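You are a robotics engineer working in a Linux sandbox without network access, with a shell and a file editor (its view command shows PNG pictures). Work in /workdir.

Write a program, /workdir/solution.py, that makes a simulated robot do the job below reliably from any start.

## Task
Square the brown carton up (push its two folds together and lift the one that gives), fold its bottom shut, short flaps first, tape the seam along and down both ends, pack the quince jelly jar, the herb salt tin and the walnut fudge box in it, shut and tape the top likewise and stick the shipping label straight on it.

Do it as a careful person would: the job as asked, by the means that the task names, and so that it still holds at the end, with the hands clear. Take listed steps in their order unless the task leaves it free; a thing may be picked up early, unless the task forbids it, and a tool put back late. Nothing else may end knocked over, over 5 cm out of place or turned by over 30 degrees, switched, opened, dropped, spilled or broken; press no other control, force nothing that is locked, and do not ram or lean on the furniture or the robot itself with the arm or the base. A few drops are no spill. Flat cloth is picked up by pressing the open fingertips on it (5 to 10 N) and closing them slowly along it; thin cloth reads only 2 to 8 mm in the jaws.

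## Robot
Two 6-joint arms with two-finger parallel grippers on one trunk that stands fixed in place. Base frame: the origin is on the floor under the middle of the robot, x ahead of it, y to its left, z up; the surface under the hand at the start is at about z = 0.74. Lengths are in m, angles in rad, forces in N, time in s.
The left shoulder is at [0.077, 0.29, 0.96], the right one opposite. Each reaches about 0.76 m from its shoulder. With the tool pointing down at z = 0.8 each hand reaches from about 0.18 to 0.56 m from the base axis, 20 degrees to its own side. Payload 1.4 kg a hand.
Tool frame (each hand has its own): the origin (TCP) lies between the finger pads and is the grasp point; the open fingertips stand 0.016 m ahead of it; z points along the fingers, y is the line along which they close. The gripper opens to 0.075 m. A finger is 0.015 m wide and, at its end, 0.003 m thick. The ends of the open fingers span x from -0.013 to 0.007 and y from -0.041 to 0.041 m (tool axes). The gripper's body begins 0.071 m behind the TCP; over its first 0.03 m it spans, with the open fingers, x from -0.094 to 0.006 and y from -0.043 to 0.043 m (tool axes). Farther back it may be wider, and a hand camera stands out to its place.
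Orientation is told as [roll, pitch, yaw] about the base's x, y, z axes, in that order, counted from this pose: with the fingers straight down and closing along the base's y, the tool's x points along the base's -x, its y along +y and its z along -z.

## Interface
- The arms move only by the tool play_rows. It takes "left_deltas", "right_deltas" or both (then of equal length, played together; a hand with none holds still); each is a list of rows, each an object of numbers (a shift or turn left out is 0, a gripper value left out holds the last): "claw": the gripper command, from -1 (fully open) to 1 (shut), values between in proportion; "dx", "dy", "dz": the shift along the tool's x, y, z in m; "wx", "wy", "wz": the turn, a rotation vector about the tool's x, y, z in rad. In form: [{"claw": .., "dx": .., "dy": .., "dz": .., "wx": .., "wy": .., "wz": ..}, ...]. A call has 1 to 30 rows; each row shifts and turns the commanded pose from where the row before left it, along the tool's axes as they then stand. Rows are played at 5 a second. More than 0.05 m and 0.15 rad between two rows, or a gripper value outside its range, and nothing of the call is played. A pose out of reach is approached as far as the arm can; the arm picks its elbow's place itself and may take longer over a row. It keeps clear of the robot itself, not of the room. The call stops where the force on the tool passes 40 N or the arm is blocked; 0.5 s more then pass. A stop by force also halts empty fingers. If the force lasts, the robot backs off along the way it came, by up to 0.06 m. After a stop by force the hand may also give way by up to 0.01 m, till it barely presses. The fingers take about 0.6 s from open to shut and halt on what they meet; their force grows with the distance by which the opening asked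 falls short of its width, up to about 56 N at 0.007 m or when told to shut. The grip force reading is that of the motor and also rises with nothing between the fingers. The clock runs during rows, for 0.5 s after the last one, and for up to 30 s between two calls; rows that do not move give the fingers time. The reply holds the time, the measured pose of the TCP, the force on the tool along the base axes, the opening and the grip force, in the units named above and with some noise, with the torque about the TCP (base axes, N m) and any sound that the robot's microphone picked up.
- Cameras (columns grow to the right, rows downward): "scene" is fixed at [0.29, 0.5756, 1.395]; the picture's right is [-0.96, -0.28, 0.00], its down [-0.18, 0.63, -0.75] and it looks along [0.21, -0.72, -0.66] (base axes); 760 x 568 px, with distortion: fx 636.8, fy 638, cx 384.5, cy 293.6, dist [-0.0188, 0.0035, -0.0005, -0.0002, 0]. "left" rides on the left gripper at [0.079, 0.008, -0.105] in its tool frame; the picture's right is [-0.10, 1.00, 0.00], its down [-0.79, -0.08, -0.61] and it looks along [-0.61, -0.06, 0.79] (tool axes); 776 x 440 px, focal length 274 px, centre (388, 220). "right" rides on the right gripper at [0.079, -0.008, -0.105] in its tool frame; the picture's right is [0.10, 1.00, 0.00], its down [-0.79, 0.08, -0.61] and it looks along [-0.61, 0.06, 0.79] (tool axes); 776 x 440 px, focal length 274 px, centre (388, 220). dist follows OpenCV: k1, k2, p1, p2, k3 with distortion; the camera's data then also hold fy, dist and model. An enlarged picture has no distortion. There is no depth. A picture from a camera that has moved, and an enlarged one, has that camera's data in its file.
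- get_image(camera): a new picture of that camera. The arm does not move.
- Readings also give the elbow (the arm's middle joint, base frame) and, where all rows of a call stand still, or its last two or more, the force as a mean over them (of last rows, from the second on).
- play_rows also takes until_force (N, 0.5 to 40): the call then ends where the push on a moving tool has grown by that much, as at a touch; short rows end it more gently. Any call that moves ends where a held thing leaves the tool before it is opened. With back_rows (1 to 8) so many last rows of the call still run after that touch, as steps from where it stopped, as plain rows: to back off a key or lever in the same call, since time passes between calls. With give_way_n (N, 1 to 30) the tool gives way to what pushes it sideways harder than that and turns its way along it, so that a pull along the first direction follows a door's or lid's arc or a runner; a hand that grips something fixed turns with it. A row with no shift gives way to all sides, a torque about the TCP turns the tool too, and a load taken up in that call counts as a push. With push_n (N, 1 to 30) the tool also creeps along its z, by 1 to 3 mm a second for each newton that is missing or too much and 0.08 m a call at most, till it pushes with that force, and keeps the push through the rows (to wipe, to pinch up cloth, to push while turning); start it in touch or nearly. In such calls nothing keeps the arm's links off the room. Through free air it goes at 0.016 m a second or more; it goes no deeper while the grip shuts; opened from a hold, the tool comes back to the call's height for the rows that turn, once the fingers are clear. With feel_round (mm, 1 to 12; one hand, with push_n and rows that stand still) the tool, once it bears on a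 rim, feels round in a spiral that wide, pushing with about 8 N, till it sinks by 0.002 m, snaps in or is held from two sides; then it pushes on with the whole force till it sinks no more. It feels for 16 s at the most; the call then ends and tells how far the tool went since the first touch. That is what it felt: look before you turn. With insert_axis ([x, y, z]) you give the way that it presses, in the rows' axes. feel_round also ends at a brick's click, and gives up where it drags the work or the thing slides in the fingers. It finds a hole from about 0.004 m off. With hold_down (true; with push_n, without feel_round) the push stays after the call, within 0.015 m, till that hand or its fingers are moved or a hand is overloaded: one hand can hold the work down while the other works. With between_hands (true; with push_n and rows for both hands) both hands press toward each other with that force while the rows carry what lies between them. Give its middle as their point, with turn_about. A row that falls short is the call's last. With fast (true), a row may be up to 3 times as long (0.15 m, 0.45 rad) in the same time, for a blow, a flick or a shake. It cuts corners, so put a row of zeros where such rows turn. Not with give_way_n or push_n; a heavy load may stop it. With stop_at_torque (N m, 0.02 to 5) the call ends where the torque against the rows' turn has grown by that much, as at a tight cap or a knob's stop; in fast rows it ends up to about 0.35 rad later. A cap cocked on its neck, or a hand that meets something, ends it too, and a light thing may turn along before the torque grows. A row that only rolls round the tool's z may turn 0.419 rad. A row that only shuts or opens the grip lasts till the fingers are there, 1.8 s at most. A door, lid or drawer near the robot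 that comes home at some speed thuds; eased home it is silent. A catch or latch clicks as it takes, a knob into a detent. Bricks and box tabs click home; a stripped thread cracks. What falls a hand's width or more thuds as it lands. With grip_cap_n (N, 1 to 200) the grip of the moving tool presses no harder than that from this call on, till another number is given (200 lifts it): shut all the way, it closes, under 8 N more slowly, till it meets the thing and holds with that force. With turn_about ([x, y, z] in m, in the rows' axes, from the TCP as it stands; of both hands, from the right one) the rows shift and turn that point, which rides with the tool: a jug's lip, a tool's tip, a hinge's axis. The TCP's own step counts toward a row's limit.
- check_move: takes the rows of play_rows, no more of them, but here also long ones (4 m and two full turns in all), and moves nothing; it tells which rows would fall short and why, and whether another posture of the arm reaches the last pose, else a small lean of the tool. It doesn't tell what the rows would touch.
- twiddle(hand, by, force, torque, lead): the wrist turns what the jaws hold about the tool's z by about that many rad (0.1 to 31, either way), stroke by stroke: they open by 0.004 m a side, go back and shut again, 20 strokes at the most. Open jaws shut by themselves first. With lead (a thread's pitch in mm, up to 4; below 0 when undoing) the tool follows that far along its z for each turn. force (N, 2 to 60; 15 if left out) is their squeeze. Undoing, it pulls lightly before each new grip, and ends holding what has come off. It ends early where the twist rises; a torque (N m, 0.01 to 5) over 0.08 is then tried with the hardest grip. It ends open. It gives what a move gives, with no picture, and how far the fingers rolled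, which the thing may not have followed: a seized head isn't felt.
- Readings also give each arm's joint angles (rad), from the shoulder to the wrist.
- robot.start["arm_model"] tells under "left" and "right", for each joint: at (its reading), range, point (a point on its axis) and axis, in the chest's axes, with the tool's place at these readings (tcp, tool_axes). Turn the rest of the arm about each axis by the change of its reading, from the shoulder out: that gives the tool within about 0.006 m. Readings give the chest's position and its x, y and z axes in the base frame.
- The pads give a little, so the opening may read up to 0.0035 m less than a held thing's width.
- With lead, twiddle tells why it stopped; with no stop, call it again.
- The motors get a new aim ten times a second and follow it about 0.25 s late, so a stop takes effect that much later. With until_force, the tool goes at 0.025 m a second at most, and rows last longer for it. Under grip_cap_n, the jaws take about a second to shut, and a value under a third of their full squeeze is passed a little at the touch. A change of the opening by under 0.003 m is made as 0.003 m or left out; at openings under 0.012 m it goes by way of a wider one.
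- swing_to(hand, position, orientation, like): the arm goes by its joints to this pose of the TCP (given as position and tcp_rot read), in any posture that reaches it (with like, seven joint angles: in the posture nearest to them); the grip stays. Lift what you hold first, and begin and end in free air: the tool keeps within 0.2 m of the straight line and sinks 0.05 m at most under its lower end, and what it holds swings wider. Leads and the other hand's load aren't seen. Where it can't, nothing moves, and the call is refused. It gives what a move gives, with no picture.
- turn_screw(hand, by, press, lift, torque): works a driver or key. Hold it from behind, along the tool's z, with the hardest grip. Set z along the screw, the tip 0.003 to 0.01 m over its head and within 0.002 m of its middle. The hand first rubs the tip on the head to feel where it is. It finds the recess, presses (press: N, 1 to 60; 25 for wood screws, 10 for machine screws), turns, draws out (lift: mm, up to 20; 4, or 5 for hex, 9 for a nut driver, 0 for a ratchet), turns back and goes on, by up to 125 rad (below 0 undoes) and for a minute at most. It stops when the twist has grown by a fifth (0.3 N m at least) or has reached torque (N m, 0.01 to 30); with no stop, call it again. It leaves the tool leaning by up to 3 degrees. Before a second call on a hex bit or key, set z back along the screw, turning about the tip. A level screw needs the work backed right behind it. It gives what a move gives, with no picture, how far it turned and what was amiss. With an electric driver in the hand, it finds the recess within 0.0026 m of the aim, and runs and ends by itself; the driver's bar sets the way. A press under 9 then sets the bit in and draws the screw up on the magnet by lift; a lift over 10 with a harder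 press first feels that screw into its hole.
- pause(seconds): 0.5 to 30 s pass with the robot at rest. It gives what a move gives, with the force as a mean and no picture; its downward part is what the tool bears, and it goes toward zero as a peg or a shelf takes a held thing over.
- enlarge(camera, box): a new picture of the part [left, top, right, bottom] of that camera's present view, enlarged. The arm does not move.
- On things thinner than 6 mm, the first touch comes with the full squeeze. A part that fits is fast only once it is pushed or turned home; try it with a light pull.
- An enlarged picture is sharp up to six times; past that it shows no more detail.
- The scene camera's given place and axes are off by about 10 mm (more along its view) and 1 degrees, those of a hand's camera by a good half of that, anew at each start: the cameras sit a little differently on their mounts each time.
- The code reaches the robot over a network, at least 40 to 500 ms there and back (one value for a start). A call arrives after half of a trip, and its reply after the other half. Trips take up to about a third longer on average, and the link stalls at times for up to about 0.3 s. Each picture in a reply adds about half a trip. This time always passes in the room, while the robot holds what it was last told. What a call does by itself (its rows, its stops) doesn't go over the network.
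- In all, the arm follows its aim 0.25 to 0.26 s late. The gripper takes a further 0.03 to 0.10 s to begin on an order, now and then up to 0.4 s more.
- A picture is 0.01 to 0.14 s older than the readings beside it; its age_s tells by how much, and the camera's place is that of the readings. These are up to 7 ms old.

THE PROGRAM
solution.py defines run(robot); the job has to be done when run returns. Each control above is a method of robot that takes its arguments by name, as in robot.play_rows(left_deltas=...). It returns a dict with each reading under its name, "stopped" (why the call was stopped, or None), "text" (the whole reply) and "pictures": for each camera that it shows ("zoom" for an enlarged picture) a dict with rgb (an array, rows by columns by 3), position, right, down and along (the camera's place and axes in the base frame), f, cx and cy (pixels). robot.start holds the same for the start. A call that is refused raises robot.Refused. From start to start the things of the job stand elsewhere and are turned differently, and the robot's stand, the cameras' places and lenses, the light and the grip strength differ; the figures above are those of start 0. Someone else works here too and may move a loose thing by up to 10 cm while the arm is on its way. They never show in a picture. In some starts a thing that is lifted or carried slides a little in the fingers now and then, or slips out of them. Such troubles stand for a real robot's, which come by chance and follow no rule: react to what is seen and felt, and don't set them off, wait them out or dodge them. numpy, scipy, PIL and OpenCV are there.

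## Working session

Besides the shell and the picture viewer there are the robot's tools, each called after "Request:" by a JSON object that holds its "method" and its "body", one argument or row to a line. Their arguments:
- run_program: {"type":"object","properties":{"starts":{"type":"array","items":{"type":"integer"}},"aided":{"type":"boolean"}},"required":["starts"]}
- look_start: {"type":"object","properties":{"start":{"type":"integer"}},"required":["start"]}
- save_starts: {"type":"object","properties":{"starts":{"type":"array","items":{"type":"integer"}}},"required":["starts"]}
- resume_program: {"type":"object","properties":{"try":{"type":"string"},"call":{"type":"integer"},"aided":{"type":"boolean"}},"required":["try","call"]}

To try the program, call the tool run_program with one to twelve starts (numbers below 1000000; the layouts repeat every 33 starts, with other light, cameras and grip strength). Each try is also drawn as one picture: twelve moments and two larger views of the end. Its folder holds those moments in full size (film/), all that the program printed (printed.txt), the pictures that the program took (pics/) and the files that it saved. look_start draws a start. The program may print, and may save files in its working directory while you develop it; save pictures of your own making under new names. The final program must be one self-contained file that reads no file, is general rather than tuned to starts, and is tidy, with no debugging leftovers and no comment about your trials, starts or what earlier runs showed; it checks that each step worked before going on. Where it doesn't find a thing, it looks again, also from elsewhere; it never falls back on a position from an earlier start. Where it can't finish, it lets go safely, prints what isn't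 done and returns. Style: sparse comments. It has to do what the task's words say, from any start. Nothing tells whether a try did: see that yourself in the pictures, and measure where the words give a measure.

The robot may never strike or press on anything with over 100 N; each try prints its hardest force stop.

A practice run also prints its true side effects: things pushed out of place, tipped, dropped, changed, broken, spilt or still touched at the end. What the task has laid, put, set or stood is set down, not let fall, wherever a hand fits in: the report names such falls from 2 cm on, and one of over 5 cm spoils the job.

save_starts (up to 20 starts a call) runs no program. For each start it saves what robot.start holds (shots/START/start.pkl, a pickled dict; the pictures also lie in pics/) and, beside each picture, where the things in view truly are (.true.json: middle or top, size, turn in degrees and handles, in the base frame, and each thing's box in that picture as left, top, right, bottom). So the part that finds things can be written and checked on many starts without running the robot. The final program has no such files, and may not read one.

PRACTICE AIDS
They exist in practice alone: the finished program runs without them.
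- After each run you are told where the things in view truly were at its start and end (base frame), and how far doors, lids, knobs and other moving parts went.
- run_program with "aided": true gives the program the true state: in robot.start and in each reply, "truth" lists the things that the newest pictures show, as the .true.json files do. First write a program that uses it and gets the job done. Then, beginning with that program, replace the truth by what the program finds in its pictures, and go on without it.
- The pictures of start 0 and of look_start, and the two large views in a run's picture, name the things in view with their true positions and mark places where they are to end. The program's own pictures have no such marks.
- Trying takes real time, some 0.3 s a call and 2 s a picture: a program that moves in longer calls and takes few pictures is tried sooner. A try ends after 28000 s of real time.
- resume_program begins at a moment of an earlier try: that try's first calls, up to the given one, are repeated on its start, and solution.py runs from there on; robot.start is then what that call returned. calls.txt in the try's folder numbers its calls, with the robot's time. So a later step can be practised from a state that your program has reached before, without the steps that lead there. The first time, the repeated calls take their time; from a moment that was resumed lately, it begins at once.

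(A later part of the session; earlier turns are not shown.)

```bash
cd /workdir; cat src/a_geom.py src/b_arm.py
```

```text
"""Squares up a carton, tapes its bottom, packs it, tapes its top and labels it."""
import cv2
import numpy as np
from scipy.ndimage import map_coordinates
from scipy.spatial.transform import Rotation

HANDS = ('left', 'right')
SIDE = {'left': -1.0, 'right': 1.0}
TABLE = 0.74
EX, EY, EZ = np.eye(3)
rad = np.radians


class Failed(Exception):
    """A step could not be done."""


def need(ok, what):
    if not ok:
        raise Failed(what)


# ---------------------------------------------------------------- geometry

def spin(axis, angle):
    c, s = np.cos(angle), np.sin(angle)
    R = np.zeros(np.shape(angle) + (3, 3))
    i, j = (axis + 1) % 3, (axis + 2) % 3
    R[..., axis, axis] = 1
    R[..., i, i] = R[..., j, j] = c
    R[..., i, j], R[..., j, i] = -s, s
    return R


def rx(angle):
    return spin(0, angle)


def ry(angle):
    return spin(1, angle)


def rz(angle):
    return spin(2, angle)


def rotv(v):
    return Rotation.from_rotvec(v).as_matrix()


def logr(R):
    return Rotation.from_matrix(R).as_rotvec()


def unit(v):
    v = np.asarray(v, float)
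    return v / np.maximum(np.linalg.norm(v, axis=-1, keepdims=True), 1e-12)


def wrap(angle, period=2 * np.pi):
    return (angle + period / 2) % period - period / 2


def pose(R, p=(0, 0, 0)):
    T = np.zeros(np.broadcast_shapes(np.shape(R)[:-2], np.shape(p)[:-1]) + (4, 4))
    T[..., :3, :3], T[..., :3, 3], T[..., 3, 3] = R, p, 1
    return T


def shift(p):
    return pose(np.eye(3), p)


def planar(x, y, yaw, z=TABLE):
    return pose(rz(yaw), [x, y, z])


def inv(T):
    R = np.swapaxes(T[..., :3, :3], -1, -2)
    return pose(R, -(R @ T[..., :3, 3:])[..., 0])


def apply(T, P):
    P = np.asarray(P, float)
    if P.ndim == 1:
        return T[..., :3, :3] @ P + T[..., :3, 3]
    return P @ np.swapaxes(T[..., :3, :3], -1, -2) + T[..., None, :3, 3]


def axes(z, x):
    """Rotation with the given z axis and its x axis as near to x as can be."""
    z = unit(z)
    x = unit(x - z * np.dot(x, z))
    return np.c_[x, np.cross(z, x), z]


def between(A, B, t):
    return pose(A[:3, :3] @ rotv(logr(A[:3, :3].T @ B[:3, :3]) * t), A[:3, 3] + (B[:3, 3] - A[:3, 3]) * t)


def gap(A, B):
    return np.linalg.norm(A[:3, 3] - B[:3, 3]), np.linalg.norm(logr(A[:3, :3].T @ B[:3, :3]))


def nudge(T, v):
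    return T @ pose(rotv(v[3:]), v[:3])


def heading(v):
    return np.arctan2(v[1], v[0])


def grid(*values):
    """All combinations of the values, as one array for each."""
    return [v.ravel() for v in np.meshgrid(*values, indexing='ij')]


def raised(T, by):
    return shift(EZ * by) @ T


def box(T, lo, hi):
    lo, hi = np.array(lo, float), np.array(hi, float)
    return inv(T @ shift((lo + hi) / 2)), np.abs(hi - lo) / 2, 0.0


def cylinder(T, radius, z0, z1):
    return inv(T @ shift(EZ * (z0 + z1) / 2)), EZ * abs(z1 - z0) / 2, radius


def rod(a, b, radius):
    d = np.subtract(b, a)
    return cylinder(pose(axes(d, [.3, .5, .7]), a), radius, -radius / 2, np.linalg.norm(d) + radius / 2)


def grown(solids, by):
    return {name: (frame, half + by, radius) for name, (frame, half, radius) in solids.items()}


def distance(solid, P):
    frame, half, radius = solid
    d = np.maximum(np.abs(P @ frame[:3, :3].T + frame[:3, 3]) - half, 0)
    flat = np.maximum(np.sqrt(d[..., 0] ** 2 + d[..., 1] ** 2) - radius, 0)
    return np.sqrt(flat ** 2 + d[..., 2] ** 2)


def shell(lo, hi, step):
    grid = [np.linspace(a, b, max(2, round((b - a) / step) + 1)) for a, b in zip(lo, hi)]
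    P = np.stack(np.meshgrid(*grid, indexing='ij'), -1).reshape(-1, 3)
    return P[(np.isclose(P, lo) | np.isclose(P, hi)).any(1)]


def rings(centre, radius, heights, count=12):
    a = np.linspace(0, 2 * np.pi, count, endpoint=False)
    return np.vstack([np.c_[centre[0] + radius * np.cos(a), centre[1] + radius * np.sin(a), np.full(count, z)]
                      for z in heights])
# ---------------------------------------------------------------- the arms

LOW = np.array([-2.583, -1.536, 0.035, -1.536, 0.035, -2.059])
HIGH = np.array([3.019, 2.059, 3.054, 1.536, 3.107, 2.059])
STIFFNESS = np.array([80, 80, 80, 10, 10, 10.0])
UPPER, FORE, BEND, WRIST = 0.264, 0.2523, 0.2402, 0.0737
FLANGE = np.array([0.0442, 0.0, 0.1665])
DOWN = np.diag([-1.0, 1.0, -1.0])
TIP = np.array([0.003, 0.0, 0.016])
OPEN = 0.075


def base_of(hand):
    return np.array([0.06, -0.3 * SIDE[hand], 0.96])


def chain(hand, q):
    """Tool pose, points along the arm from the shoulder to the wrist's motor, and the elbow's two sides."""
    s = SIDE[hand]
    q = np.moveaxis(q, -1, 0)
    H = rz(s * q[0])
    shoulder = base_of(hand) + H[..., 0] * 0.02
    elbow = shoulder + (H @ ry(q[1]))[..., 2] * UPPER
    wrist = elbow + (H @ ry(q[1] + q[2] - BEND))[..., 2] * FORE
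    F = H @ ry(q[1] + q[2] + q[3])
    end = wrist + F[..., 2] * WRIST
    R = F @ rx(s * (q[4] - np.pi / 2)) @ rz(s * q[5])
    forearm = elbow - (H @ ry(q[1] + q[2]))[..., 0] * FORE * np.sin(BEND)
    joints = (shoulder, elbow, forearm, wrist, end, end - F[..., 0] * 0.058)
    return pose(R, end + R @ FLANGE), joints, (elbow - H[..., 1] * 0.028, elbow + H[..., 1] * 0.028)


def fk(hand, q):
    return chain(hand, q)[0]


def ik(hand, T):
    """Joint angles, and how far they stay from their limits."""
    s, R = SIDE[hand], T[..., :3, :3]
    d = T[..., :3, 3] - R @ FLANGE - base_of(hand)
    swing = np.arctan2(d[..., 1], d[..., 0])
    Q = rz(-swing) @ R
    yaw = np.arcsin(np.clip(-Q[..., 1, 2], -1, 1))
    pitch = wrap(np.arctan2(Q[..., 0, 2], Q[..., 2, 2]) - 2.3) + 2.3
    M = rx(-yaw) @ ry(-pitch) @ Q
    r = np.hypot(d[..., 0], d[..., 1]) - 0.02 - WRIST * np.sin(pitch)
    z = d[..., 2] - WRIST * np.cos(pitch)
    span = np.hypot(r, z)
    bend = np.arccos(np.clip((span ** 2 - UPPER ** 2 - FORE ** 2) / (2 * UPPER * FORE), -1, 1))
    lean = np.arctan2(r, z) - np.arctan2(FORE * np.sin(bend), UPPER + FORE * np.cos(bend))
    q = np.stack([s * swing, lean, bend + BEND, pitch - lean - bend - BEND, s * yaw + np.pi / 2,
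                  s * np.arctan2(M[..., 1, 0], M[..., 0, 0])], -1)
    return q, np.minimum(np.minimum(q - LOW, HIGH - q).min(-1), (UPPER + FORE - span) * 10)


def within_reach(hand, T, margin=0.12):
    """The pose, with the tool tipped away from the shoulder as far as the wrist needs it."""
    across = unit(np.cross(T[:3, 3] - base_of(hand), EZ))
    tipped = pose(rotv(rad(np.arange(0, 60, 2.0))[:, None] * across) @ T[:3, :3], T[:3, 3])
    return tipped[np.argmax(np.minimum(ik(hand, tipped)[1], margin))]


def levers(hand, q, point):
    """How a point of the tool moves with each joint."""
    P = apply(fk(hand, q[..., None, :] + np.r_[np.zeros((1, 6)), np.eye(6)] * 1e-6), point)
    return (P[..., 1:, :] - P[..., :1, :]) / 1e-6


def leaning(hand, q, push, point=TIP):
    """The angles that have to be asked of the soft joints for a push at q."""
    return q + levers(hand, q, point) @ push / STIFFNESS


# Sections of a finger: z, least x and thickness.
SECTIONS = np.array([[.016, -.002, .003], [0, -.018, .005], [-.02, -.038, .012], [-.037, -.057, .02],
                     [-.052, -.093, .025], [-.066, -.093, .025]])


def finger_points():
    points = []
    for z in (.016, .008, 0, -.008, -.016, -.025, -.034, -.043, -.052, -.064):
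        x, thick = (np.interp(-z, -SECTIONS[:, 0], SECTIONS[:, k]) for k in (1, 2))
        points += [[u, y, z] for u in np.linspace(x, .007, 2 + int((.007 - x) / .016)) for y in (0, thick)]
    return np.array(points)


FINGER = finger_points()
PALM = np.vstack([shell([-.095, -.042, -.086], [.007, .042, -.062], .018),
                  rings([-.044, 0], .029, np.arange(-.1, -.2, -.02), 10),
                  shell([.077, -.019, -.132], [.099, .019, -.11], .02),
                  [[x, 0, -.122] for x in np.arange(-.01, .08, .015)]])
FIXTURES = {'table': box(np.eye(4), [.2, -1, .6], [1.2, 1, TABLE]),
            'slab': box(np.eye(4), [-.3, -.39, .8], [.163, .39, .896]),
            **{hand + ' base': cylinder(shift(base_of(hand)), .065, -.07, .05) for hand in HANDS}}

TRUNK = {name: solid for name, solid in FIXTURES.items() if name != 'table'}
REST = {hand: fk(hand, np.array([0, -.1, 1.7, 1.1, 1.57, 0])) for hand in HANDS}


def hand_points(width):
    finger = FINGER + EY * width / 2
    return np.vstack([finger, finger * [1, -1, 1], PALM])


def arm_solids(hand, T, width, cuts=(.016, 0, -.02, -.052)):
    _, joints, elbow = chain(hand, ik(hand, T)[0])
    solids = [*(rod(a, b, .042) for a, b in [*zip(joints, joints[1:]), elbow]),
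              box(T, [-.095, -.042, -.086], [.007, .042, cuts[-1]]), box(T, [-.015, -.019, -.132], [.099, .019, -.11]),
              cylinder(T @ shift([-.044, 0, 0]), .03, -.2, -.08)]
    for z0, z1 in zip(cuts, cuts[1:]):
        x, thick = (np.interp(-max(z1, z0 - 0.017), -SECTIONS[:, 0], SECTIONS[:, k]) for k in (1, 2))
        solids += [box(T, [x, s * width / 2, z0], [.007, s * (width / 2 + thick), z1]) for s in (-1, 1)]
    return {f'{hand} arm {k}': solid for k, solid in enumerate(solids)}


def clearance(hand, q, points, solids, grace=0.0, most=0.03):
    """Least distance of the arm and of the tool's points from the solids, for each row of q."""
    T, joints, elbow = chain(hand, q)
    spans = (np.linspace(.55, 1, 4), [1], np.linspace(.16, 1, 6), [.5, 1], [1])
    links = np.stack([*elbow, *(a + (b - a) * t for a, b, span in zip(joints, joints[1:], spans) for t in span)], 1)
    P = apply(T, points)
    middle = points.mean(0)
    radius = np.linalg.norm(points - middle, axis=1).max()
    middle = apply(T, middle)
    least = np.full(len(q), most)
    for name, solid in solids.items():
        if name != hand + ' base':
            least = np.minimum(least, distance(solid, links).min(1) - .042)
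        near = np.flatnonzero(distance(solid, middle) < radius + least)
        if len(near):
            least[near] = np.minimum(least[near], (distance(solid, P[near]) + grace).min(1))
    return least


def orientations(count=6000):
    """Rotations spread evenly (a super-Fibonacci spiral)."""
    k = np.arange(count) + 0.5
    r, s = np.sqrt(k / count), np.sqrt(1 - k / count)
    a, b = 2 * np.pi * k / np.sqrt(2), 2 * np.pi * k / 1.533751168755204
    return Rotation.from_quat(np.c_[r * np.sin(a), r * np.cos(a), s * np.sin(b), s * np.cos(b)]).as_matrix()


ORIENTATIONS = orientations()
WOBBLES = rotv(np.random.default_rng(0).normal(size=(60, 3)))


def best_of(hand, options, stages, points, grace=0.0, cost=0.0, room=0.02):
    """Rates ways to hold the tool. stages: (frame, solids[, push]); the tool stands at frame @ option in each."""
    q, margin = ik(hand, np.array([stage[0] for stage in stages])[:, None] @ options)
    for k, stage in enumerate(stages):
        if len(stage) > 2:
            q[k] = leaning(hand, q[k], stage[2])
            margin[k] = np.minimum(margin[k], ik(hand, fk(hand, q[k]))[1] + 0.15)
    reach = np.minimum(margin.min(0) / 0.3, 1)
    reach[np.abs(np.diff(q, axis=0)).max((0, 2), initial=0) > 2.5] = -1
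    cost = np.broadcast_to(cost, reach.shape)
    order = np.argsort(cost - reach)
    best = (-9.0, None, -9.0)
    for part in np.array_split(order, 1 + len(order) // 24):
        merit = reach[part].copy()
        for k, (_, solids, *_) in enumerate(stages):
            alive = np.flatnonzero((merit - cost[part] > best[0]) & (merit > 0))
            if len(alive):
                free = clearance(hand, q[k, part[alive]], points, solids, grace, room)
                merit[alive] = np.minimum(merit[alive], free / room)
        k = np.argmax(merit - cost[part])
        if merit[k] - cost[part[k]] > best[0]:
            best = (merit[k] - cost[part[k]], part[k], merit[k])
    return best[1], best[2]


def select(hand, what, options, stages, points, cost=0.0, room=0.012):
    k, merit = best_of(hand, options, stages, points, 0.0, cost, room)
    need(merit > 0.1, f'the {hand} hand finds no way to {what}')
    return k


def choose(hand, stages, cost, point=TIP, width=0.0, options=ORIENTATIONS):
    """Best way to touch the origins of the stages' frames with a point of the tool, and its merit (1 at best)."""
    points = hand_points(width)
    grace = np.maximum(0, 0.02 - 0.4 * np.linalg.norm(points - point, axis=1))
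    for spread in (0.1, 0.04, None):
        costs = cost(options)
        options, costs = options[costs < 1], costs[costs < 1]
        holds = pose(options, -options @ point)
        k, merit = best_of(hand, holds, stages, points, grace, costs)
        if spread:
            options = options[k] @ rotv(np.r_[np.zeros((1, 3)), logr(WOBBLES) * spread])
    return holds[k], merit


def variants(R, *turns, weight=0.3):
    """R turned about each of the given axes by up to so many degrees either way, and a cost for each."""
    options = np.reshape(R, (-1, 3, 3))
    cost = np.zeros(len(options))
    for axis, most in turns:
        angles = rad(np.linspace(-most, most, 1 + 2 * min(7, round(most / 6))))
        options = (rotv(angles[:, None] * unit(axis))[:, None] @ options).reshape(-1, 3, 3)
        cost = np.hypot(weight * angles[:, None] * (45 / most) ** 0.5, cost).ravel()
    return options, cost


def route(hand, start, goal, points, solids, room=0.022):
    """Joint angles that lead from start to goal clear of the solids, or None."""
    ends = np.array([start, goal])
    tight = np.minimum(room, clearance(hand, ends, points, solids) - 0.002)

    def free(a, b):
        q = a + (b - a) * np.linspace(0, 1, 2 + int(np.abs((b - a) * [2, 2, 2, 1, 1, .5]).max() / .05))[1:, None]
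        away = np.abs(q[:, None] - ends).max(-1)
        wanted = np.minimum(room, (tight + 0.04 * np.maximum(away - 0.1, 0)).min(1))
        return (clearance(hand, q, points, solids) >= wanted).all() and fk(hand, q)[:, 0, 3].min() > 0.17

    if free(start, goal):
        return [start, goal]
    random = np.random.default_rng(1)
    trees = [[start], [goal]]
    parents = [[None], [None]]

    def grow(side, target, steps):
        k = int(np.argmin(np.linalg.norm(np.array(trees[side]) - target, axis=1)))
        for _ in range(steps):
            d = target - trees[side][k]
            step = trees[side][k] + d * min(1, 0.3 / max(np.linalg.norm(d), 1e-9))
            if not free(trees[side][k], step):
                break
            trees[side].append(step)
            parents[side].append(k)
            k = len(trees[side]) - 1
            if np.allclose(step, target):
                return k, True
        return k, False

    for turn in range(1500):
        side = turn % 2
        middle = start + (goal - start) * random.random() + [0, -.2, -.1, 0, 0, 0]
        target = np.clip(middle + random.normal(size=6) * min(.7, .25 + turn / 300), LOW + .12, HIGH - .12)
        target[2] = max(target[2], BEND + 0.35)
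        k = grow(side, target, 2)[0]
        j, met = grow(1 - side, trees[side][k], 20)
        if met:
            halves = []
            for tree, parent, i in zip(trees, parents, (j, k) if side else (k, j)):
                halves.append([])
                while i is not None:
                    halves[-1].append(tree[i])
                    i = parent[i]
            path = halves[0][::-1] + halves[1][1:]
            for _ in range(2):
                short, i = [start], 0
                while i < len(path) - 1:
                    i = next((j for j in range(len(path) - 1, i + 1, -1) if free(path[i], path[j])), i + 1)
                    short.append(path[i])
                path = [a + (b - a) * t for a, b in zip(short, short[1:]) for t in (0, .3, .7)] + [goal]
            return short
    return None
```

```bash
cd /workdir; cat src/c_rig.py src/d_things.py
```

```text
# ---------------------------------------------------------------- moving

FRICTION = np.array([.005, .019, .016, .012, .011, .009])
PLAY = np.array([.003, .0025, .0015, .0015, .002, .002])
FLEX, HAND_WEIGHT, HAND_CENTRE = 0.1, 12.0, np.array([-.035, 0, -.1])


def timed(poses, step, turn):
    """Poses along a path, one a row, with a gentle start and end."""
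    ends = np.r_[0, np.cumsum([max(d / step, a / turn, 1e-6) for d, a in map(gap, poses, poses[1:])])]
    for n in range(1, 999):
        k = np.arange(n)
        speed = np.minimum(1, np.minimum((k + 1) / 2, (n - k) ** 1.5 / 8))
        if speed.sum() >= ends[-1] or (n >= 3 and ends[-1] < 0.3):
            break
    places = np.interp(np.cumsum(speed) / speed.sum() * ends[-1], ends, np.arange(len(ends)))
    pieces = np.minimum(places.astype(int), len(poses) - 2)
    return [between(poses[i], poses[i + 1], t - i) for i, t in zip(pieces, places)]


class Arm:
    """One arm: turns wanted true poses and pushes into rows, allowing for offsets, friction and give."""

    def __init__(self, hand, reading):
        self.hand, self.point = hand, TIP
        self.offsets, self.trunk, self.mount = np.zeros(6), np.eye(4), np.eye(4)
        self.lag = np.zeros(6)
        self.carry()
        self.note(reading)
        self.jaws = self.width
        self.lens = inv(self.read) @ camera_pose(reading['pictures'][hand])
        self.sync()

    def note(self, reading):
        roll, pitch, yaw = reading[self.hand + '_tcp_rot']
        self.read = pose(rz(yaw) @ ry(pitch) @ rx(roll) @ DOWN, reading[self.hand + '_position'])
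        self.width = reading[self.hand + '_width']

    def sync(self):
        self.trim, self.push = np.zeros(6), np.zeros(3)
        self.command, self.aim = self.read, self.now()

    def carry(self, points=(), weight=0.0, centre=TIP):
        self.load, self.weight, self.centre = np.reshape(points, (-1, 3)), weight, centre

    def points(self):
        return np.vstack([hand_points(self.jaws), self.load])

    def give(self, q, push):
        """How far the motors yield to the push and the load."""
        return leaning(self.hand, q, push, self.point) + leaning(self.hand, q, EZ * self.weight, self.centre) - 2 * q

    def slack(self, q, push):
        """How far the motors stand from the links."""
        own = leaning(self.hand, q, EZ * HAND_WEIGHT, HAND_CENTRE) - q
        return FLEX * (self.give(q, push) + own) + self.lag * PLAY - self.offsets

    def joints(self):
        q = ik(self.hand, self.read)[0]
        return q - self.slack(q, self.push)

    def now(self):
        return self.trunk @ fk(self.hand, self.joints())

    def angles(self, T):
        return ik(self.hand, inv(self.trunk) @ T)[0]

    def asked(self, T, push):
        """The angles to ask for, so that the tool stands at T and pushes so."""
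        q = self.angles(T)
        return q + self.give(q, push) + self.slack(q, push)

    def row(self, T):
        step = self.angles(T) - self.angles(self.aim)
        self.aim = T
        self.lag = np.clip(self.lag + step / 0.002, -1, 1)
        self.trim = self.trim * np.exp(-np.abs(step) / 0.05)
        D = inv(self.command) @ fk(self.hand, self.asked(T, self.push) + self.lag * FRICTION + self.trim)
        v = np.r_[D[:3, 3], logr(D[:3, :3])]
        v /= max(1, np.linalg.norm(v[:3]) / 0.0499, np.linalg.norm(v[3:]) / 0.1499)
        self.command = nudge(self.command, v)
        return dict(zip(('dx', 'dy', 'dz', 'wx', 'wy', 'wz'), map(float, v)))


class Rig:
    """Both arms, and the solids that they have to keep clear of."""

    def __init__(self, robot):
        self.robot = robot
        self.arms = {hand: Arm(hand, robot.start) for hand in HANDS}
        self.things = {}
        self.scene, self.scene_fix = robot.start['pictures']['scene'], np.eye(4)

    def __getitem__(self, hand):
        return self.arms[hand]

    def call(self, name, **arguments):
        reply = getattr(self.robot, name)(**arguments)
        if 'left_position' in reply:
            for arm in self.arms.values():
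                arm.note(reply)
        return reply

    def solids(self, hand=None, without=(), **more):
        """All known solids; with a hand, those of the other arm too."""
        solids = dict(FIXTURES)
        for thing, parts in {**self.things, **more}.items():
            if thing not in without:
                solids.update({f'{thing} {name}': part for name, part in parts.items()})
        if hand:
            other = self[other_of(hand)]
            solids.update(arm_solids(other.hand, other.aim, other.jaws))
            if len(other.load):
                solids['load'] = box(other.aim, other.load.min(0), other.load.max(0))
        return solids

    def view(self, camera, around=None, margin=0.002):
        """A new picture. That of the scene is enlarged to the part that holds the given points."""
        if camera == 'scene':
            size = np.array(self.scene['rgb'].shape[1::-1])
            middle, half = size / 2, size / 2
            if around is not None:
                Y = apply(inv(self.scene_fix @ camera_pose(self.scene)), around)
                pixels = Y[:, :2] / Y[:, 2:] * self.scene['f'] + [self.scene['cx'], self.scene['cy']]
                half = half * np.clip((np.ptp(pixels, axis=0) / size).max(), 0.25, 1)
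                middle = np.clip((pixels.min(0) + pixels.max(0)) / 2, half, size - half)
            corners = [int(v) for v in np.r_[middle - half, middle + half]]
            data = self.call('enlarge', camera=camera, box=corners)['pictures']['zoom']
            T = self.scene_fix @ camera_pose(data)
        else:
            data, arm = self.call('get_image', camera=camera)['pictures'][camera], self[camera]
            arm.read = camera_pose(data) @ inv(arm.lens)
            T = arm.now() @ arm.mount @ arm.lens
        return View(camera, data, T, self.blockers(T[:3, 3], margin))

    def blockers(self, eye, margin=0.002):
        """The solids of the robot that may stand in a camera's way."""
        solids = []
        for hand, arm in self.arms.items():
            solids += grown(arm_solids(hand, arm.now(), arm.width, np.linspace(.016, -.06, 12)), margin).values()
            if len(arm.load):
                solids.append(box(arm.now(), arm.load.min(0), arm.load.max(0)))
        return [solid for solid in solids if distance(solid, eye) > 0.012]

    def play(self, paths, jaws=None, pushes=None, late=False, **options):
        """Follows a pose a row with each hand, while its push goes over to the one given."""
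        count = max(map(len, paths.values()))
        pushes = {hand: push if np.ndim(push) == 2 else np.linspace(self[hand].push, push, count + 1)[1:]
                  for hand, push in (pushes or {}).items()}
        for hand, path in paths.items():
            need(ik(hand, np.array(path))[1].min() > -0.02, f'the {hand} hand cannot reach')
        jaws = {hand: np.atleast_1d(widths) for hand, widths in (jaws or {}).items()}
        for hand, widths in jaws.items():
            self[hand].jaws = widths[-1]
        for first in range(0, count, 30):
            rows = {hand + '_deltas': [] for hand in paths}
            for i in range(first, min(count, first + 30)):
                for hand, path in paths.items():
                    arm = self[hand]
                    if hand in pushes:
                        arm.push = pushes[hand][i]
                    row = arm.row(path[min(i, len(path) - 1)])
                    if hand in jaws and (not late or i >= len(path) - 4):
                        row['claw'] = float(np.clip(1 - 2 * jaws[hand][min(i, len(jaws[hand]) - 1)] / OPEN, -1, 1))
                    rows[hand + '_deltas'].append(row)
            reply = self.call('play_rows', **rows, **options)
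            cut = reply['stopped'] or next((key for key in reply if 'out of reach' in key), None)
            if cut:
                for hand in HANDS if reply['stopped'] else paths:
                    self[hand].sync()
                return cut
        return None

    def move(self, step=0.035, turn=0.11, jaws=None, pushes=None, **goals):
        """Straight moves through the given pose or poses of each hand."""
        paths = {hand: timed([self[hand].aim, *np.reshape(goal, (-1, 4, 4))], step, turn)
                 for hand, goal in goals.items()}
        return self.play(paths, jaws, pushes)

    def trace(self, hand, legs):
        """Goes through legs of (pose, push, rows) without a halt between them."""
        T, push = self[hand].aim, self[hand].push
        path, pushes = [], []
        for goal, force, rows in legs:
            path += [between(T, goal, (k + 1) / rows) for k in range(rows)]
            pushes += list(np.linspace(push, force, rows + 1)[1:])
            T, push = goal, force
        return self.play({hand: path}, pushes={hand: np.array(pushes)})

    def press(self, rows=4, **pushes):
        return self.play({hand: [self[hand].aim] * rows for hand in pushes}, pushes=pushes)

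    def grip(self, hand, width, **options):
        return self.play({hand: [self[hand].aim]}, {hand: width}, **options)

    def path_to(self, hand, goal, jaws, solids):
        arm = self[hand]
        q, margin = ik(hand, goal)
        need(margin > 0, f'the {hand} hand cannot reach')
        points = np.vstack([arm.points(), hand_points(jaws)[:2 * len(FINGER)]])
        corners = route(hand, ik(hand, arm.aim)[0], q, points, solids)
        need(corners, f'no free way for the {hand} hand')
        steps = [a + (b - a) * t for a, b in zip(corners, corners[1:]) for t in np.arange(12) / 12]
        return timed(list(fk(hand, np.array(steps + [q]))), 0.042, 0.13)

    def travel(self, jaws=None, without=(), **goals):
        """Takes the hands to their goals round all that is known, together where that is safe."""
        jaws = jaws or {}
        if len(goals) == 2:
            paths = {hand: self.path_to(hand, goal, jaws.get(hand, self[hand].jaws), self.solids(None, without))
                     for hand, goal in goals.items()}
            if self.apart(paths):
                return self.play(paths, jaws, {hand: np.zeros(3) for hand in goals}, late=True)
        for hand, goal in goals.items():
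            path = self.path_to(hand, goal, jaws.get(hand, self[hand].jaws), self.solids(hand, without))
            cut = self.play({hand: path}, {hand: jaws[hand]} if hand in jaws else None, {hand: np.zeros(3)},
                            late=True)
            if cut:
                return cut
        return None

    def apart(self, paths):
        for i in range(max(map(len, paths.values()))):
            left, right = (paths[hand][min(i, len(paths[hand]) - 1)] for hand in HANDS)
            solids = arm_solids('left', left, OPEN)
            if clearance('right', ik('right', right)[0][None], self['right'].points(), solids)[0] < 0.025:
                return False
        return True

    def settle(self, *hands, tries=2, within=0.002):
        """Takes out what friction has left of the way to the aim."""
        for _ in range(tries):
            off = [h for h in hands if (np.array(gap(self[h].now(), self[h].aim)) > [within, 0.015]).any()]
            for arm in map(self.arms.get, off):
                miss = arm.angles(arm.aim) - arm.joints()
                large = np.abs(miss) > 0.002
                arm.trim = np.where(large, np.where(np.sign(miss) * arm.lag > 0.9, arm.trim + miss, 0), arm.trim)
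                arm.lag = np.where(large, np.sign(miss), arm.lag)
            if off:
                self.play({hand: [self[hand].aim] * 2 for hand in off})


def other_of(hand):
    return 'left' if hand == 'right' else 'right'
# ---------------------------------------------------------------- the things

LONG, SHORT, CARD, FLAP = 0.21, 0.145, 0.0035, 0.0735
CREASE = {'front': 0.053, 'right': 0.049, 'back': 0.053, 'left': 0.049}
ENDS = {'bottom': -1, 'top': 1}
LID = 0.053 + CARD / 2
FRONT, BACK = ('front', 'bottom'), ('back', 'bottom')
SHORTS = (('right', 'bottom'), ('left', 'bottom'))


class Carton:
    """Frame: middle of the front wall's outside; x to the right wall, y to the top, z to the back wall."""

    def __init__(self, frame, angle, flaps=None):
        self.frame, self.angle, self.flaps = frame, angle, dict(flaps or {})

    def but(self, frame=None, angle=None, flaps=None):
        return Carton(self.frame if frame is None else frame, self.angle if angle is None else angle,
                      {**self.flaps, **(flaps or {})})

    def wall(self, name):
        """Frame on the inside of a wall, at the fold where it begins (x along it, z inward), and its length."""
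        turn, x, up, length = {'front': (0, -1, 0, LONG), 'right': (self.angle, 1, 0, SHORT),
                               'back': (np.pi, 1, 1, LONG), 'left': (np.pi + self.angle, -1, 1, SHORT)}[name]
        fold = np.array([x * LONG / 2, 0, CARD]) + up * SHORT * ry(-self.angle)[:, 0]
        return self.frame @ pose(ry(-turn), fold), length

    def flap(self, name, end, angle=None):
        """Frame in the middle of a flap's crease: y toward its free edge, z to its inner side."""
        W, length = self.wall(name)
        angle = self.flaps.get((name, end), 0) if angle is None else angle
        return W @ pose(rz(np.pi * (end == 'bottom')) @ rx(angle), [length / 2, ENDS[end] * CREASE[name], -CARD / 2])

    def panels(self):
        """Name, frame and two opposite corners of each piece of card."""
        for name, half in CREASE.items():
            W, length = self.wall(name)
            yield name, W, [0, -half, -CARD], [length, half, 0]
            for end in ENDS:
                yield (name, end), self.flap(name, end), [CARD - length / 2, 0, -CARD / 2], \
                    [length / 2 - CARD, FLAP, CARD / 2]

    def solids(self, without=()):
        return {name: box(T, lo, hi) for name, T, lo, hi in self.panels() if name not in without}

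    def middle(self):
        return apply(self.frame, EZ * CARD + SHORT / 2 * ry(-self.angle)[:, 0])

    def lid(self):
        """Frame on the shut 'bottom': x along the seam to the right wall, y to the back wall, z outward."""
        return pose(self.frame[:3, :3] @ rx(np.pi / 2), self.middle() - self.frame[:3, 1] * LID)

    def folded(self, front, back, short=None):
        """The same carton with its 'bottom' flaps folded by so many degrees."""
        shorts = {} if short is None else dict.fromkeys(SHORTS, rad(short))
        return self.but(flaps={FRONT: rad(front), BACK: rad(back), **shorts})


def standing(x, y, yaw, angle=np.pi / 2, packed=False):
    """The carton on end. Its upper end is called 'bottom'; the lower one is shut once it is turned for packing."""
    c = Carton(pose(rz(yaw) @ rx(-np.pi / 2)), angle, {(name, 'top'): packed * np.pi / 2 for name in CREASE})
    return c.but(shift([x, y, TABLE + (LID if packed else CREASE['front'] + FLAP)] - c.middle()) @ c.frame)


GOODS = {'box': (.11, .05, .036), 'jar': (.054, .054, .075), 'tin': (.052, .052, .06)}


def good_solids(name, T):
    x, y, z = GOODS[name]
    return {'': box(T, [-x / 2, -y / 2, 0], [x / 2, y / 2, z]) if name == 'box' else cylinder(T, x / 2, 0, z)}


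def good_points(name):
    x, y, z = GOODS[name]
    return shell([-x / 2, -y / 2, 0], [x / 2, y / 2, z], .02) if name == 'box' else rings([0, 0], x / 2, (0, z / 2, z))


ROLLER = np.array([.1415, -.0505, .029])
GUN = np.vstack([rings([.037, .0075], .0545, (0, .029, .058), 16), rings(ROLLER, .012, (0, .029, .056), 8),
                 shell([-.1535, -.028, .014], [-.03, -.006, .044], .025)])


def gun_solids(G):
    return {'roll': cylinder(G @ shift([.037, .0075, 0]), .0545, 0, .058),
            'roller': cylinder(G @ shift(ROLLER * [1, 1, 0]), .012, 0, .056),
            'blade': box(G, [.09, -.045, 0], [.135, -.022, .056]),
            'handle': box(G, [-.1535, -.028, .014], [-.03, -.006, .044])}


LABEL, LABEL_HEIGHT = (0.1, 0.064), 0.075


def stand_solids(L):
    return {'post': box(L, [-.004, -.024, -LABEL_HEIGHT], [.07, .024, -.001]),
            'foot': box(L, [-.0225, -.045, -LABEL_HEIGHT], [.0825, .045, -.058])}
```

```bash
cd /workdir; cat src/e_camera.py src/f_survey.py src/g_seeing.py src/h_carton.py
```

```text
# ---------------------------------------------------------------- pictures

def camera_pose(data):
    u, _, v = np.linalg.svd(np.c_[data['right'], data['down'], data['along']])
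    return pose(u @ v, data['position'])


def polygon(solid):
    _, half, radius = solid
    if not radius:
        return half[:2] * [[1, 1], [-1, 1], [-1, -1], [1, -1]]
    return rings([0, 0], radius + half[0], [0], 24)[:, :2]


def pierces(solids, eye, rays):
    """Which of the rays from the eye meet a solid."""
    hit = np.zeros(len(rays), bool)
    for solid in solids:
        frame, half, _ = solid
        corners = polygon(solid)
        outward = unit(np.cross(np.c_[np.roll(corners, -1, 0) - corners, np.zeros(len(corners))], EZ))
        normals = np.vstack([outward, EZ, -EZ])
        room = np.r_[(outward[:, :2] * corners).sum(1), half[2], half[2]] - normals @ apply(frame, eye)
        slope = normals @ frame[:3, :3] @ rays.T
        t = room[:, None] / np.where(slope == 0, 1e-12, slope)
        hit |= np.where(slope < 0, t, 0).max(0) < np.where(slope >= 0, t, np.inf).min(0)
    return hit


def outline(solids, eye, spacing):
    """Points on the solids' joint outline as the eye sees it, the way out at each, and the solid it belongs to."""
    points, directions, owners = [], [], []
    for k, solid in enumerate(solids):
        flat = polygon(solid)
        low, high = (apply(inv(solid[0]), np.c_[flat, np.full(len(flat), s * solid[1][2])]) for s in (-1, 1))
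        starts = np.vstack([low, high, low])
        spans = np.vstack([np.roll(low, -1, 0), np.roll(high, -1, 0), high]) - starts
        counts = np.round(np.linalg.norm(spans, axis=1) / spacing + 0.25 * bool(solid[2])).astype(int)
        edge = np.repeat(np.arange(len(counts)), counts)
        part = (np.arange(len(edge)) - (np.cumsum(counts) - counts)[edge] + 0.5) / counts[edge]
        points.append(starts[edge] + spans[edge] * part[:, None])
        directions.append(spans[edge])
        owners.append(np.full(len(edge), k))
    P = np.vstack(points)
    side = unit(np.cross(np.vstack(directions), P - eye))
    one, other = (pierces(solids, eye, P + s * 1e-4 * side - eye) for s in (1, -1))
    keep = one != other
    return P[keep], np.where(one[:, None], -side, side)[keep], np.concatenate(owners)[keep]


class View:
    """A picture as logarithms (red over green, green over blue, lightness), without what the robot hides."""

    def __init__(self, camera, data, T, blockers):
        self.camera, self.T, self.rgb = camera, T, data['rgb']
        self.f, self.centre = data['f'], np.array([data['cx'], data['cy']]) - 0.5
        height, width = self.rgb.shape[:2]
        rows, columns = grid(np.arange(1.5, height, 4), np.arange(1.5, width, 4))
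        hidden = pierces(blockers, self.eye, self.rays(np.c_[columns, rows]) @ T[:3, :3].T)
        hidden = cv2.dilate(hidden.reshape(len(set(rows)), -1).astype(np.uint8), np.ones((3, 3)))
        self.free = cv2.resize(hidden, (width, height), interpolation=cv2.INTER_NEAREST) == 0
        red, green, blue = np.log(cv2.GaussianBlur(self.rgb.astype(np.float32), (0, 0), 0.6) + 4).transpose(2, 0, 1)
        self.colour = np.dstack([red - green, green - blue, (red + green + blue) / 3])
        self.colour[~self.free] = np.nan

    @property
    def eye(self):
        return self.T[:3, 3]

    def rays(self, pixels):
        return np.c_[(pixels - self.centre) / self.f, np.ones(len(pixels))]

    def pixels(self, P):
        Y = (P - self.eye) @ self.T[:3, :3]
        return np.where(Y[..., 2:] > 0.02, Y[..., :2] / np.maximum(Y[..., 2:], 0.02) * self.f + self.centre, -99)

    def pixel_size(self, P):
        return np.linalg.norm(P - self.eye, axis=-1) / self.f

    def tinted(self, tint, blur=0.0):
        F = self.colour @ np.float32(tint)
        if blur > 0.8:
            weight = cv2.GaussianBlur(self.free.astype(np.float32), (0, 0), blur)
            F = np.where(self.free, cv2.GaussianBlur(np.nan_to_num(F), (0, 0), blur) / (weight + 1e-6), np.nan)
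        return F

    def read(self, F, P, order=1):
        return map_coordinates(F, np.moveaxis(self.pixels(P)[..., ::-1], -1, 0), order=order, cval=np.nan)

    def edges(self, solids, tint, reach):
        """Outline points in view, their ways out, solids, and how far out the tint drops (nan where it doesn't)."""
        P, side, owner = outline(solids, self.eye, 0.006)
        if not len(P):
            return P, side, owner, np.zeros(0)
        half = np.maximum(reach / 5, 1.6 * self.pixel_size(P))[:, None, None]
        F = self.tinted(tint, 0.35 * np.median(half[:, 0, 0] / self.pixel_size(P)))
        across = np.linspace(-reach, reach, 25)
        line = P[:, None] + across[:, None] * side[:, None]
        along = unit(np.cross(side, P - self.eye))[:, None] * 0.0015
        drop = sum(self.read(F, line + k * along - half * side[:, None]) -
                   self.read(F, line + k * along + half * side[:, None]) for k in (-1, 0, 1)) / 3
        seen = np.isfinite(drop[:, 9:16]).all(1)
        drop = drop[seen]
        k = np.clip(np.nan_to_num(np.minimum(drop, 1 + drop / 9) * (1 - 0.4 * (across / reach) ** 2)).argmax(1), 3, 21)
        near = np.take_along_axis(drop, k[:, None] + np.arange(-3, 4), 1)
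        peak = np.nan_to_num(near).argmax(1)
        a, b, c = np.take_along_axis(near, np.clip(peak, 1, 5)[:, None] + np.arange(-1, 2), 1).T
        offset = across[k + peak - 3] + (a - c) / np.minimum(a - 2 * b + c, -1e-9) * reach / 24
        return P[seen], side[seen], owner[seen], np.where((b > 0.35) & (b >= a) & (b >= c), offset, np.nan)


def scan(views, shape, tint, guesses, radius, step):
    """The best of the guesses (x, y, ...), each shifted all over a disc, and how much of its outline is there."""
    dx, dy = grid(*[np.arange(-round(radius / step), round(radius / step) + 1) * step] * 2)
    shifts = np.c_[dx, dy, 0 * dx][np.hypot(dx, dy) <= radius + 1e-6]
    middle = np.r_[guesses[0][:2], TABLE]
    maps = [view.tinted(tint, 0.35 * step / view.pixel_size(middle)) for view in views]
    best = (-1, guesses[0])
    for x in guesses:
        solids = list(shape(x).values())
        found, seen = 0, 25
        for view, F in zip(views, maps):
            P, side, _ = (part[::1 + len(part) // 60] for part in outline(solids, view.eye, 0.008))
            inner, outer = (view.read(F, P + s * step * side + shifts[:, None], 0) for s in (-0.9, 0.9))
            drop = np.clip(inner - outer, -0.5, 1) - 0.6 * np.clip(np.abs(inner - outer) - 3, 0, 1)
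            found, seen = found + np.nansum(drop, 1), seen + np.isfinite(drop).sum(1)
        k = np.argmax(found / seen)
        if (found / seen)[k] > best[0]:
            best = ((found / seen)[k], np.r_[x[:2] + shifts[k, :2], x[2:]])
    return best[1], best[0]


def fit(views, shape, tint, x, spread, reaches=(.012, .008, .004, .003)):
    """Fits a shape's outline to the views. Returns its numbers, the share of outline found, and their errors."""
    x, first, prior = np.array(x, float), np.array(x, float), np.array(spread) ** -2.0
    for reach in reaches:
        solids = list(shape(x).values())
        frames = np.array([solid[0] for solid in solids])
        moves = [inv(np.array([solid[0] for solid in shape(x + d).values()])) @ frames for d in np.eye(len(x)) * 1e-5]
        slopes, offsets, weights = [], [], []
        for view in views:
            P, side, owner, offset = view.edges(solids, tint, reach)
            slopes.append(np.array([((M[owner, :3, :3] @ P[..., None])[..., 0] + M[owner, :3, 3] - P) * side
                                    for M in moves]).sum(-1).T / 1e-5)
            offsets.append(offset)
            error = 0.0007 if view.camera == 'scene' else 0.0015
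            weights.append(np.full(len(P), error ** -2 * 8 / (30 + len(P))))
        J, offset, weight = np.vstack(slopes), np.concatenate(offsets), np.concatenate(weights)
        weight, offset = np.where(np.isfinite(offset), weight, 0), np.nan_to_num(offset, nan=1.0)
        step = np.zeros(len(x))
        for _ in range(6):
            w = weight / (1 + ((offset - J @ step) / (reach / 3 + 0.0005)) ** 2) ** 2
            H = J.T @ (J * w[:, None]) + np.diag(prior)
            step = np.linalg.solve(H, J.T @ (w * offset) + prior * (first - x))
        x = x + step
    share = (np.abs(offset - J @ step) < 0.0025).sum() / (len(offset) + 5)
    return x, share, np.sqrt(np.diag(np.linalg.inv(H)))


def view_pose(rig, hand, target, direction, distance, spread=24):
    """A free pose from which the hand's camera sees the target, beside the fingers, along about that direction."""
    arm = rig[hand]
    sight = axes(direction, [.3, .5, .1])
    sights, cost = variants(sight, (sight[:, 0], spread), (sight[:, 1], spread), weight=0.6)
    sights, cost = sights[::3], cost[::3]
    u, v, roll = grid((-.5, 0, .5), (-.45, -.25), rad(np.arange(0, 360, 20)))
    inside = rz(roll) @ np.array([axes([a, b, 1], EX).T for a, b in zip(u, v)])
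    cameras = pose(sights[:, None] @ inside, (target - sights[:, :, 2] * distance)[:, None])
    options = cameras.reshape(-1, 4, 4) @ inv(arm.mount @ arm.lens)
    cost = (cost[:, None] + abs(u) * 0.2).ravel()
    cost += 0.05 * np.abs(ik(hand, options)[0] - ik(hand, arm.aim)[0]).max(1)
    points = np.vstack([hand_points(OPEN), arm.load])
    return options[select(hand, 'look', options, [(np.eye(4), rig.solids(hand))], points, cost, 0.03)]
# ---------------------------------------------------------------- getting to know the robot and the table

ASIDE = {hand: fk(hand, np.array([-.7, -.3, 1.9, 1.1, 1.57, 0])) for hand in HANDS}
UNKNOWN = {'low': box(np.eye(4), [.2, -1, .7], [1.2, 1, .85]), 'far': box(np.eye(4), [.6, -1, .7], [1.2, 1, 1.1])}
SIGHTS = {'right': [(.45, -.17)] * 8 + [(.45, -.55)] * 2, 'left': [(.45, -.15)] * 8 + [(.45, .15)] * 2}


def survey_poses(rig, hand):
    """Postures as unlike one another as can be, from each of which the camera looks at the table."""
    q = np.random.default_rng(0).uniform([-.7, -.6, .9, -.8, .6, -1.8], [1.2, 1.1, 2.5, 1.35, 2.5, 1.8], (60000, 6))
    T = fk(hand, q)
    q = q[(T[:, 2, 3] > 0.88) & (T[:, 0, 3] > 0.24) & (T[:, 2, 2] < -0.3)]
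    chosen = []
    for target in SIGHTS[hand][::-1]:
        u, v, depth = apply(inv(fk(hand, q) @ rig[hand].lens), [*target, TABLE]).T
        good = q[(abs(u) < 0.45 * depth) & (abs(v / depth + 0.28) < 0.17) & (abs(depth - 0.37) < 0.11)][:600]
        good = good[clearance(hand, good, hand_points(OPEN), rig.solids(hand), most=0.05) > 0.035]
        others = np.array(chosen or [good.mean(0)])
        chosen.append(good[np.linalg.norm((good[:, None] - others) * [2, 2, 2, 1.5, 1.5, 1], axis=2).min(1).argmax()])
    order = [ik(hand, rig[hand].aim)[0]]
    while chosen:
        order.append(chosen.pop(int(np.argmin(np.linalg.norm(np.array(chosen) - order[-1], axis=1)))))
    return fk(hand, np.array(order[1:]))


def look_around(rig):
    """Views from all cameras, and the joint angles read at each."""
    views, angles = [], []
    rig.things['unknown'] = UNKNOWN
    rig.travel(**ASIDE, jaws=dict.fromkeys(HANDS, OPEN))
    for hand in HANDS:
        for T in survey_poses(rig, hand):
            rig.travel(**{hand: T})
            views.append(rig.view(hand, margin=0.004))
            angles.append(rig[hand].joints())
        rig.travel(**{hand: ASIDE[hand]})
    del rig.things['unknown']
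    return views + [rig.view('scene', margin=0.015)], np.array(angles)


# How far off may be: each arm's joints and camera, the scene camera, the trunk, and the flat carton.
DOUBT = np.r_[np.tile(np.r_[rad([.8, .8, 1, 1.5, 2, 4]), [.006] * 3, rad([.5] * 3)], 2),
              np.tile(np.r_[[.01] * 3, rad([1.2] * 3)], 2), 1, 1, 1]


ROUNDS = ((15, 0), (5, 0), (3, 0), (8, .03), (6, .02), (4, .012), (2, .008), (1.2, .004), (.8, .003))


def skew(A, B, u, v):
    """By what angle the rays u and v of the cameras A and B miss each other."""
    u, v, t = (A[..., :3, :3] @ u[..., None])[..., 0], (B[..., :3, :3] @ v[..., None])[..., 0], (B - A)[..., :3, 3]
    a, b = np.cross(t, u), np.cross(t, v)
    return (a * v).sum(1) / np.sqrt((a * a + b * b).sum(1))


def matches(views):
    """Pairs of views and their rays to the same features."""
    sift, rays, looks, pairs = cv2.SIFT_create(1500, contrastThreshold=0.012), [], [], []
    for view in views:
        mask = cv2.erode(view.free.astype(np.uint8), np.ones((13, 13)))
        spots, look = sift.detectAndCompute(cv2.cvtColor(view.rgb, cv2.COLOR_RGB2GRAY), mask)
        rays.append(view.rays(np.array([spot.pt for spot in spots]) - 0.25))
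        looks.append(np.sqrt(look / look.sum(1, keepdims=True)))
    for i, j in zip(*np.triu_indices(len(views), 1)):
        unlike = 2 - 2 * looks[i] @ looks[j].T
        first, second = np.partition(unlike, 1, axis=1)[:, :2].T
        mate = unlike.argmin(1)
        sure = (first < 0.6 * second) & (unlike.argmin(0)[mate] == np.arange(len(mate)))
        u, v = rays[i][sure], rays[j][mate[sure]]
        near = np.abs(skew(views[i].T, views[j].T, u, v)) < 0.15
        u, v = u[near], v[near]
        if len(u) >= 12:
            agree = cv2.findEssentialMat(u[:, :2], v[:, :2], np.eye(3), cv2.RANSAC, .999, 1.2 / views[i].f)[1]
            if agree is not None and agree.sum() >= 10:
                pairs += [(i, j, u[k], v[k]) for k in np.flatnonzero(agree)[::1 + agree.sum() // 40]]
    need(len(pairs) > 200, 'the cameras see too little to be calibrated')
    return [np.array(column) for column in zip(*pairs)]


def calibrate(rig, views, angles):
    """Finds the joints' offsets and the cameras' true places from features and from the flat carton's outline."""
    scene, focal = views[-1].T, views[0].f
    i, j, u, v = matches(views[:-1])

    def trunk(x):
        return nudge(shift(EZ * 0.96), x[30:36]) @ shift(-EZ * 0.96)

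    def cameras(x):
        arms = [trunk(x) @ nudge(fk(hand, q + y[:6]), y[6:]) @ rig[hand].lens
                for hand, q, y in zip(HANDS, np.split(angles, 2), np.split(x[:24], 2))]
        return np.vstack([*arms, [nudge(scene, x[24:30])]])

    def misses(x, sightings):
        C = cameras(x)
        parts = [skew(C[i], C[j], u, v) * focal]
        for k, P, normals in sightings:
            Y = apply(inv(C[k]) @ planar(*x[36:]), P)
            parts.append((unit(Y) * normals).sum(1) * views[k].f)
        return np.concatenate(parts)

    def sighting(k, reach):
        P, side, _, offset = views[k].edges(list(flat_carton(x[36:]).values()), TINTS['flat'], reach)
        P, side, offset = (part[np.isfinite(offset)] for part in (P, side, offset))
        normals = unit(np.cross(P + side * offset[:, None] - views[k].eye, np.cross(side, P - views[k].eye)))
        return k, apply(inv(planar(*x[36:])), P), normals @ views[k].T[:3, :3]

    x = np.zeros(39)
    for scale, reach in ROUNDS:
        if reach and not x[36:].any():
            x[36:] = find_flat(views[:-1])
        sightings = [sighting(k, reach) for k in range(len(views)) if reach]
        for _ in range(2):
            r = misses(x, sightings)
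            J = np.array([misses(x + d, sightings) - r for d in np.eye(39) * 1e-6]).T / 1e-6
            w = 0.3 / (scale ** 2 + r ** 2)
            x -= np.linalg.solve(J.T @ (J * w[:, None]) + np.diag(DOUBT ** -2), J.T @ (w * r) + x / DOUBT ** 2)
        if globals().get('VERB'): print(scale,reach,np.median(abs(r[:len(i)])).round(2),len(r)-len(i),np.median(abs(r[len(i):])).round(2),deg(x[:6]).round(1),deg(x[12:18]).round(1),x[36:])
        for view, T in zip(views, cameras(x)):
            view.T = T
    need(np.median(np.abs(r)) < 1, 'the cameras could not be calibrated')
    rig.scene_fix = views[-1].T @ inv(scene) @ rig.scene_fix
    for arm, y in zip(rig.arms.values(), (x[:12], x[12:24])):
        arm.offsets, arm.mount, arm.trunk = y[:6], nudge(np.eye(4), y[6:]), trunk(x)
        arm.sync()
    return x, r[:len(i)], r[len(i):]
# ---------------------------------------------------------------- seeing the things

# Weights on a view's colours under which each thing stands out from the table by about 1.
TINTS = {'flat': (0, 1.5, 1.2), 'carton': (0, 3, .5), 'box': (0, -1.5, 0), 'jar': (0, 2.5, 0), 'tin': (-3.5, 0, .5),
         'gun': (1, -1, 0), 'label': (0, -1, 1)}
FLAT = rad(2)


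def flat_carton(x):
    """The upper face of the flat carton."""
    return {name: box(T, lo, [*hi[:2], lo[2] + 1e-4]) for name, T, lo, hi in Carton(planar(*x), FLAT).panels()
            if np.ravel(name)[0] in ('left', 'back')}


def find_flat(views):
    """The flat carton's x, y and yaw; the slots between its flaps tell which way round it lies."""
    def sheet(x):
        return {'': box(planar(*x), [-.177, -.125, .009], [.177, .125, .01])}

    guesses = [(.45, -.17, yaw) for yaw in rad(np.arange(0, 180, 8))]
    x, score = scan(views[::2], sheet, TINTS['carton'], guesses, 0.3, 0.016)
    need(score > 0.3, 'the flat carton is not to be seen')
    x = fit(views, sheet, TINTS['carton'], x, (.03, .03, .2), (.02, .012))[0]
    ways = [np.r_[x[:2] - rz(yaw)[:2, 0] * SHORT / 2, yaw] for yaw in (x[2], x[2] - np.pi)]
    return max((fit(views, flat_carton, TINTS['flat'], x, (.03, .03, .2)) for x in ways), key=lambda f: f[1])[0]
# ---------------------------------------------------------------- handling the carton

SPOT = {False: (0.445, -0.185, rad(135)), True: (0.467, -0.19, rad(135))}


def slanted(slant, side):
    """The tool's axes with the jaws astride a flap, coming in over its free edge at a slant."""
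    z = np.c_[np.sin(rad(slant)), -np.cos(rad(slant)), 0 * slant]
    y = side[:, None] * EZ
    return np.stack([np.cross(y, z), y, z], -1)


def pinches(slants, places, depth):
    """Ways to take a flap by its faces, in the flap's frame, with the slant and the place of each."""
    slant, place, side = grid(slants, places, (-1, 1))
    tips = np.c_[place, 0 * place + FLAP - depth, 0 * place]
    return pose(slanted(slant, side), tips) @ shift(-TIP), slant, place


def shift_carton(rig, goal):
    """The right hand slides the open carton to the goal by an upright flap."""
    c = rig.carton
    holds, slant, place = pinches(range(-48, 49, 8), (-.04, -.02, 0, .02, .04), .03)
    stages = [(raised(s.flap(*BACK, 0), up), rig.solids('right', carton=s.solids([BACK])))
              for s in (c, goal) for up in (0, .04)]
    H = holds[select('right', 'slide the carton', holds, stages, hand_points(.04), abs(slant) * .003 + abs(place) * 3)]
    A, B = c.flap(*BACK, 0) @ H, goal.flap(*BACK, 0) @ H
    rig.travel(right=raised(A, 0.045), jaws={'right': 0.05})
    rig.move(right=A, step=0.02)
    rig.settle('right')
    rig.play({'right': [A] * 5}, {'right': [.03, .015, .005, 0]})
    need(rig['right'].width > 0.0008, 'the flap is not between the fingers')
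    rig.move(right=[raised(between(A, B, t), 0.003) for t in (.2, .8)] + [B], step=0.015, turn=0.07)
    rig.settle('right')
    rig.play({'right': [B] * 4}, {'right': 0.04})
    rig.move(right=raised(B, 0.045))
    return rig.see_carton(goal)
```

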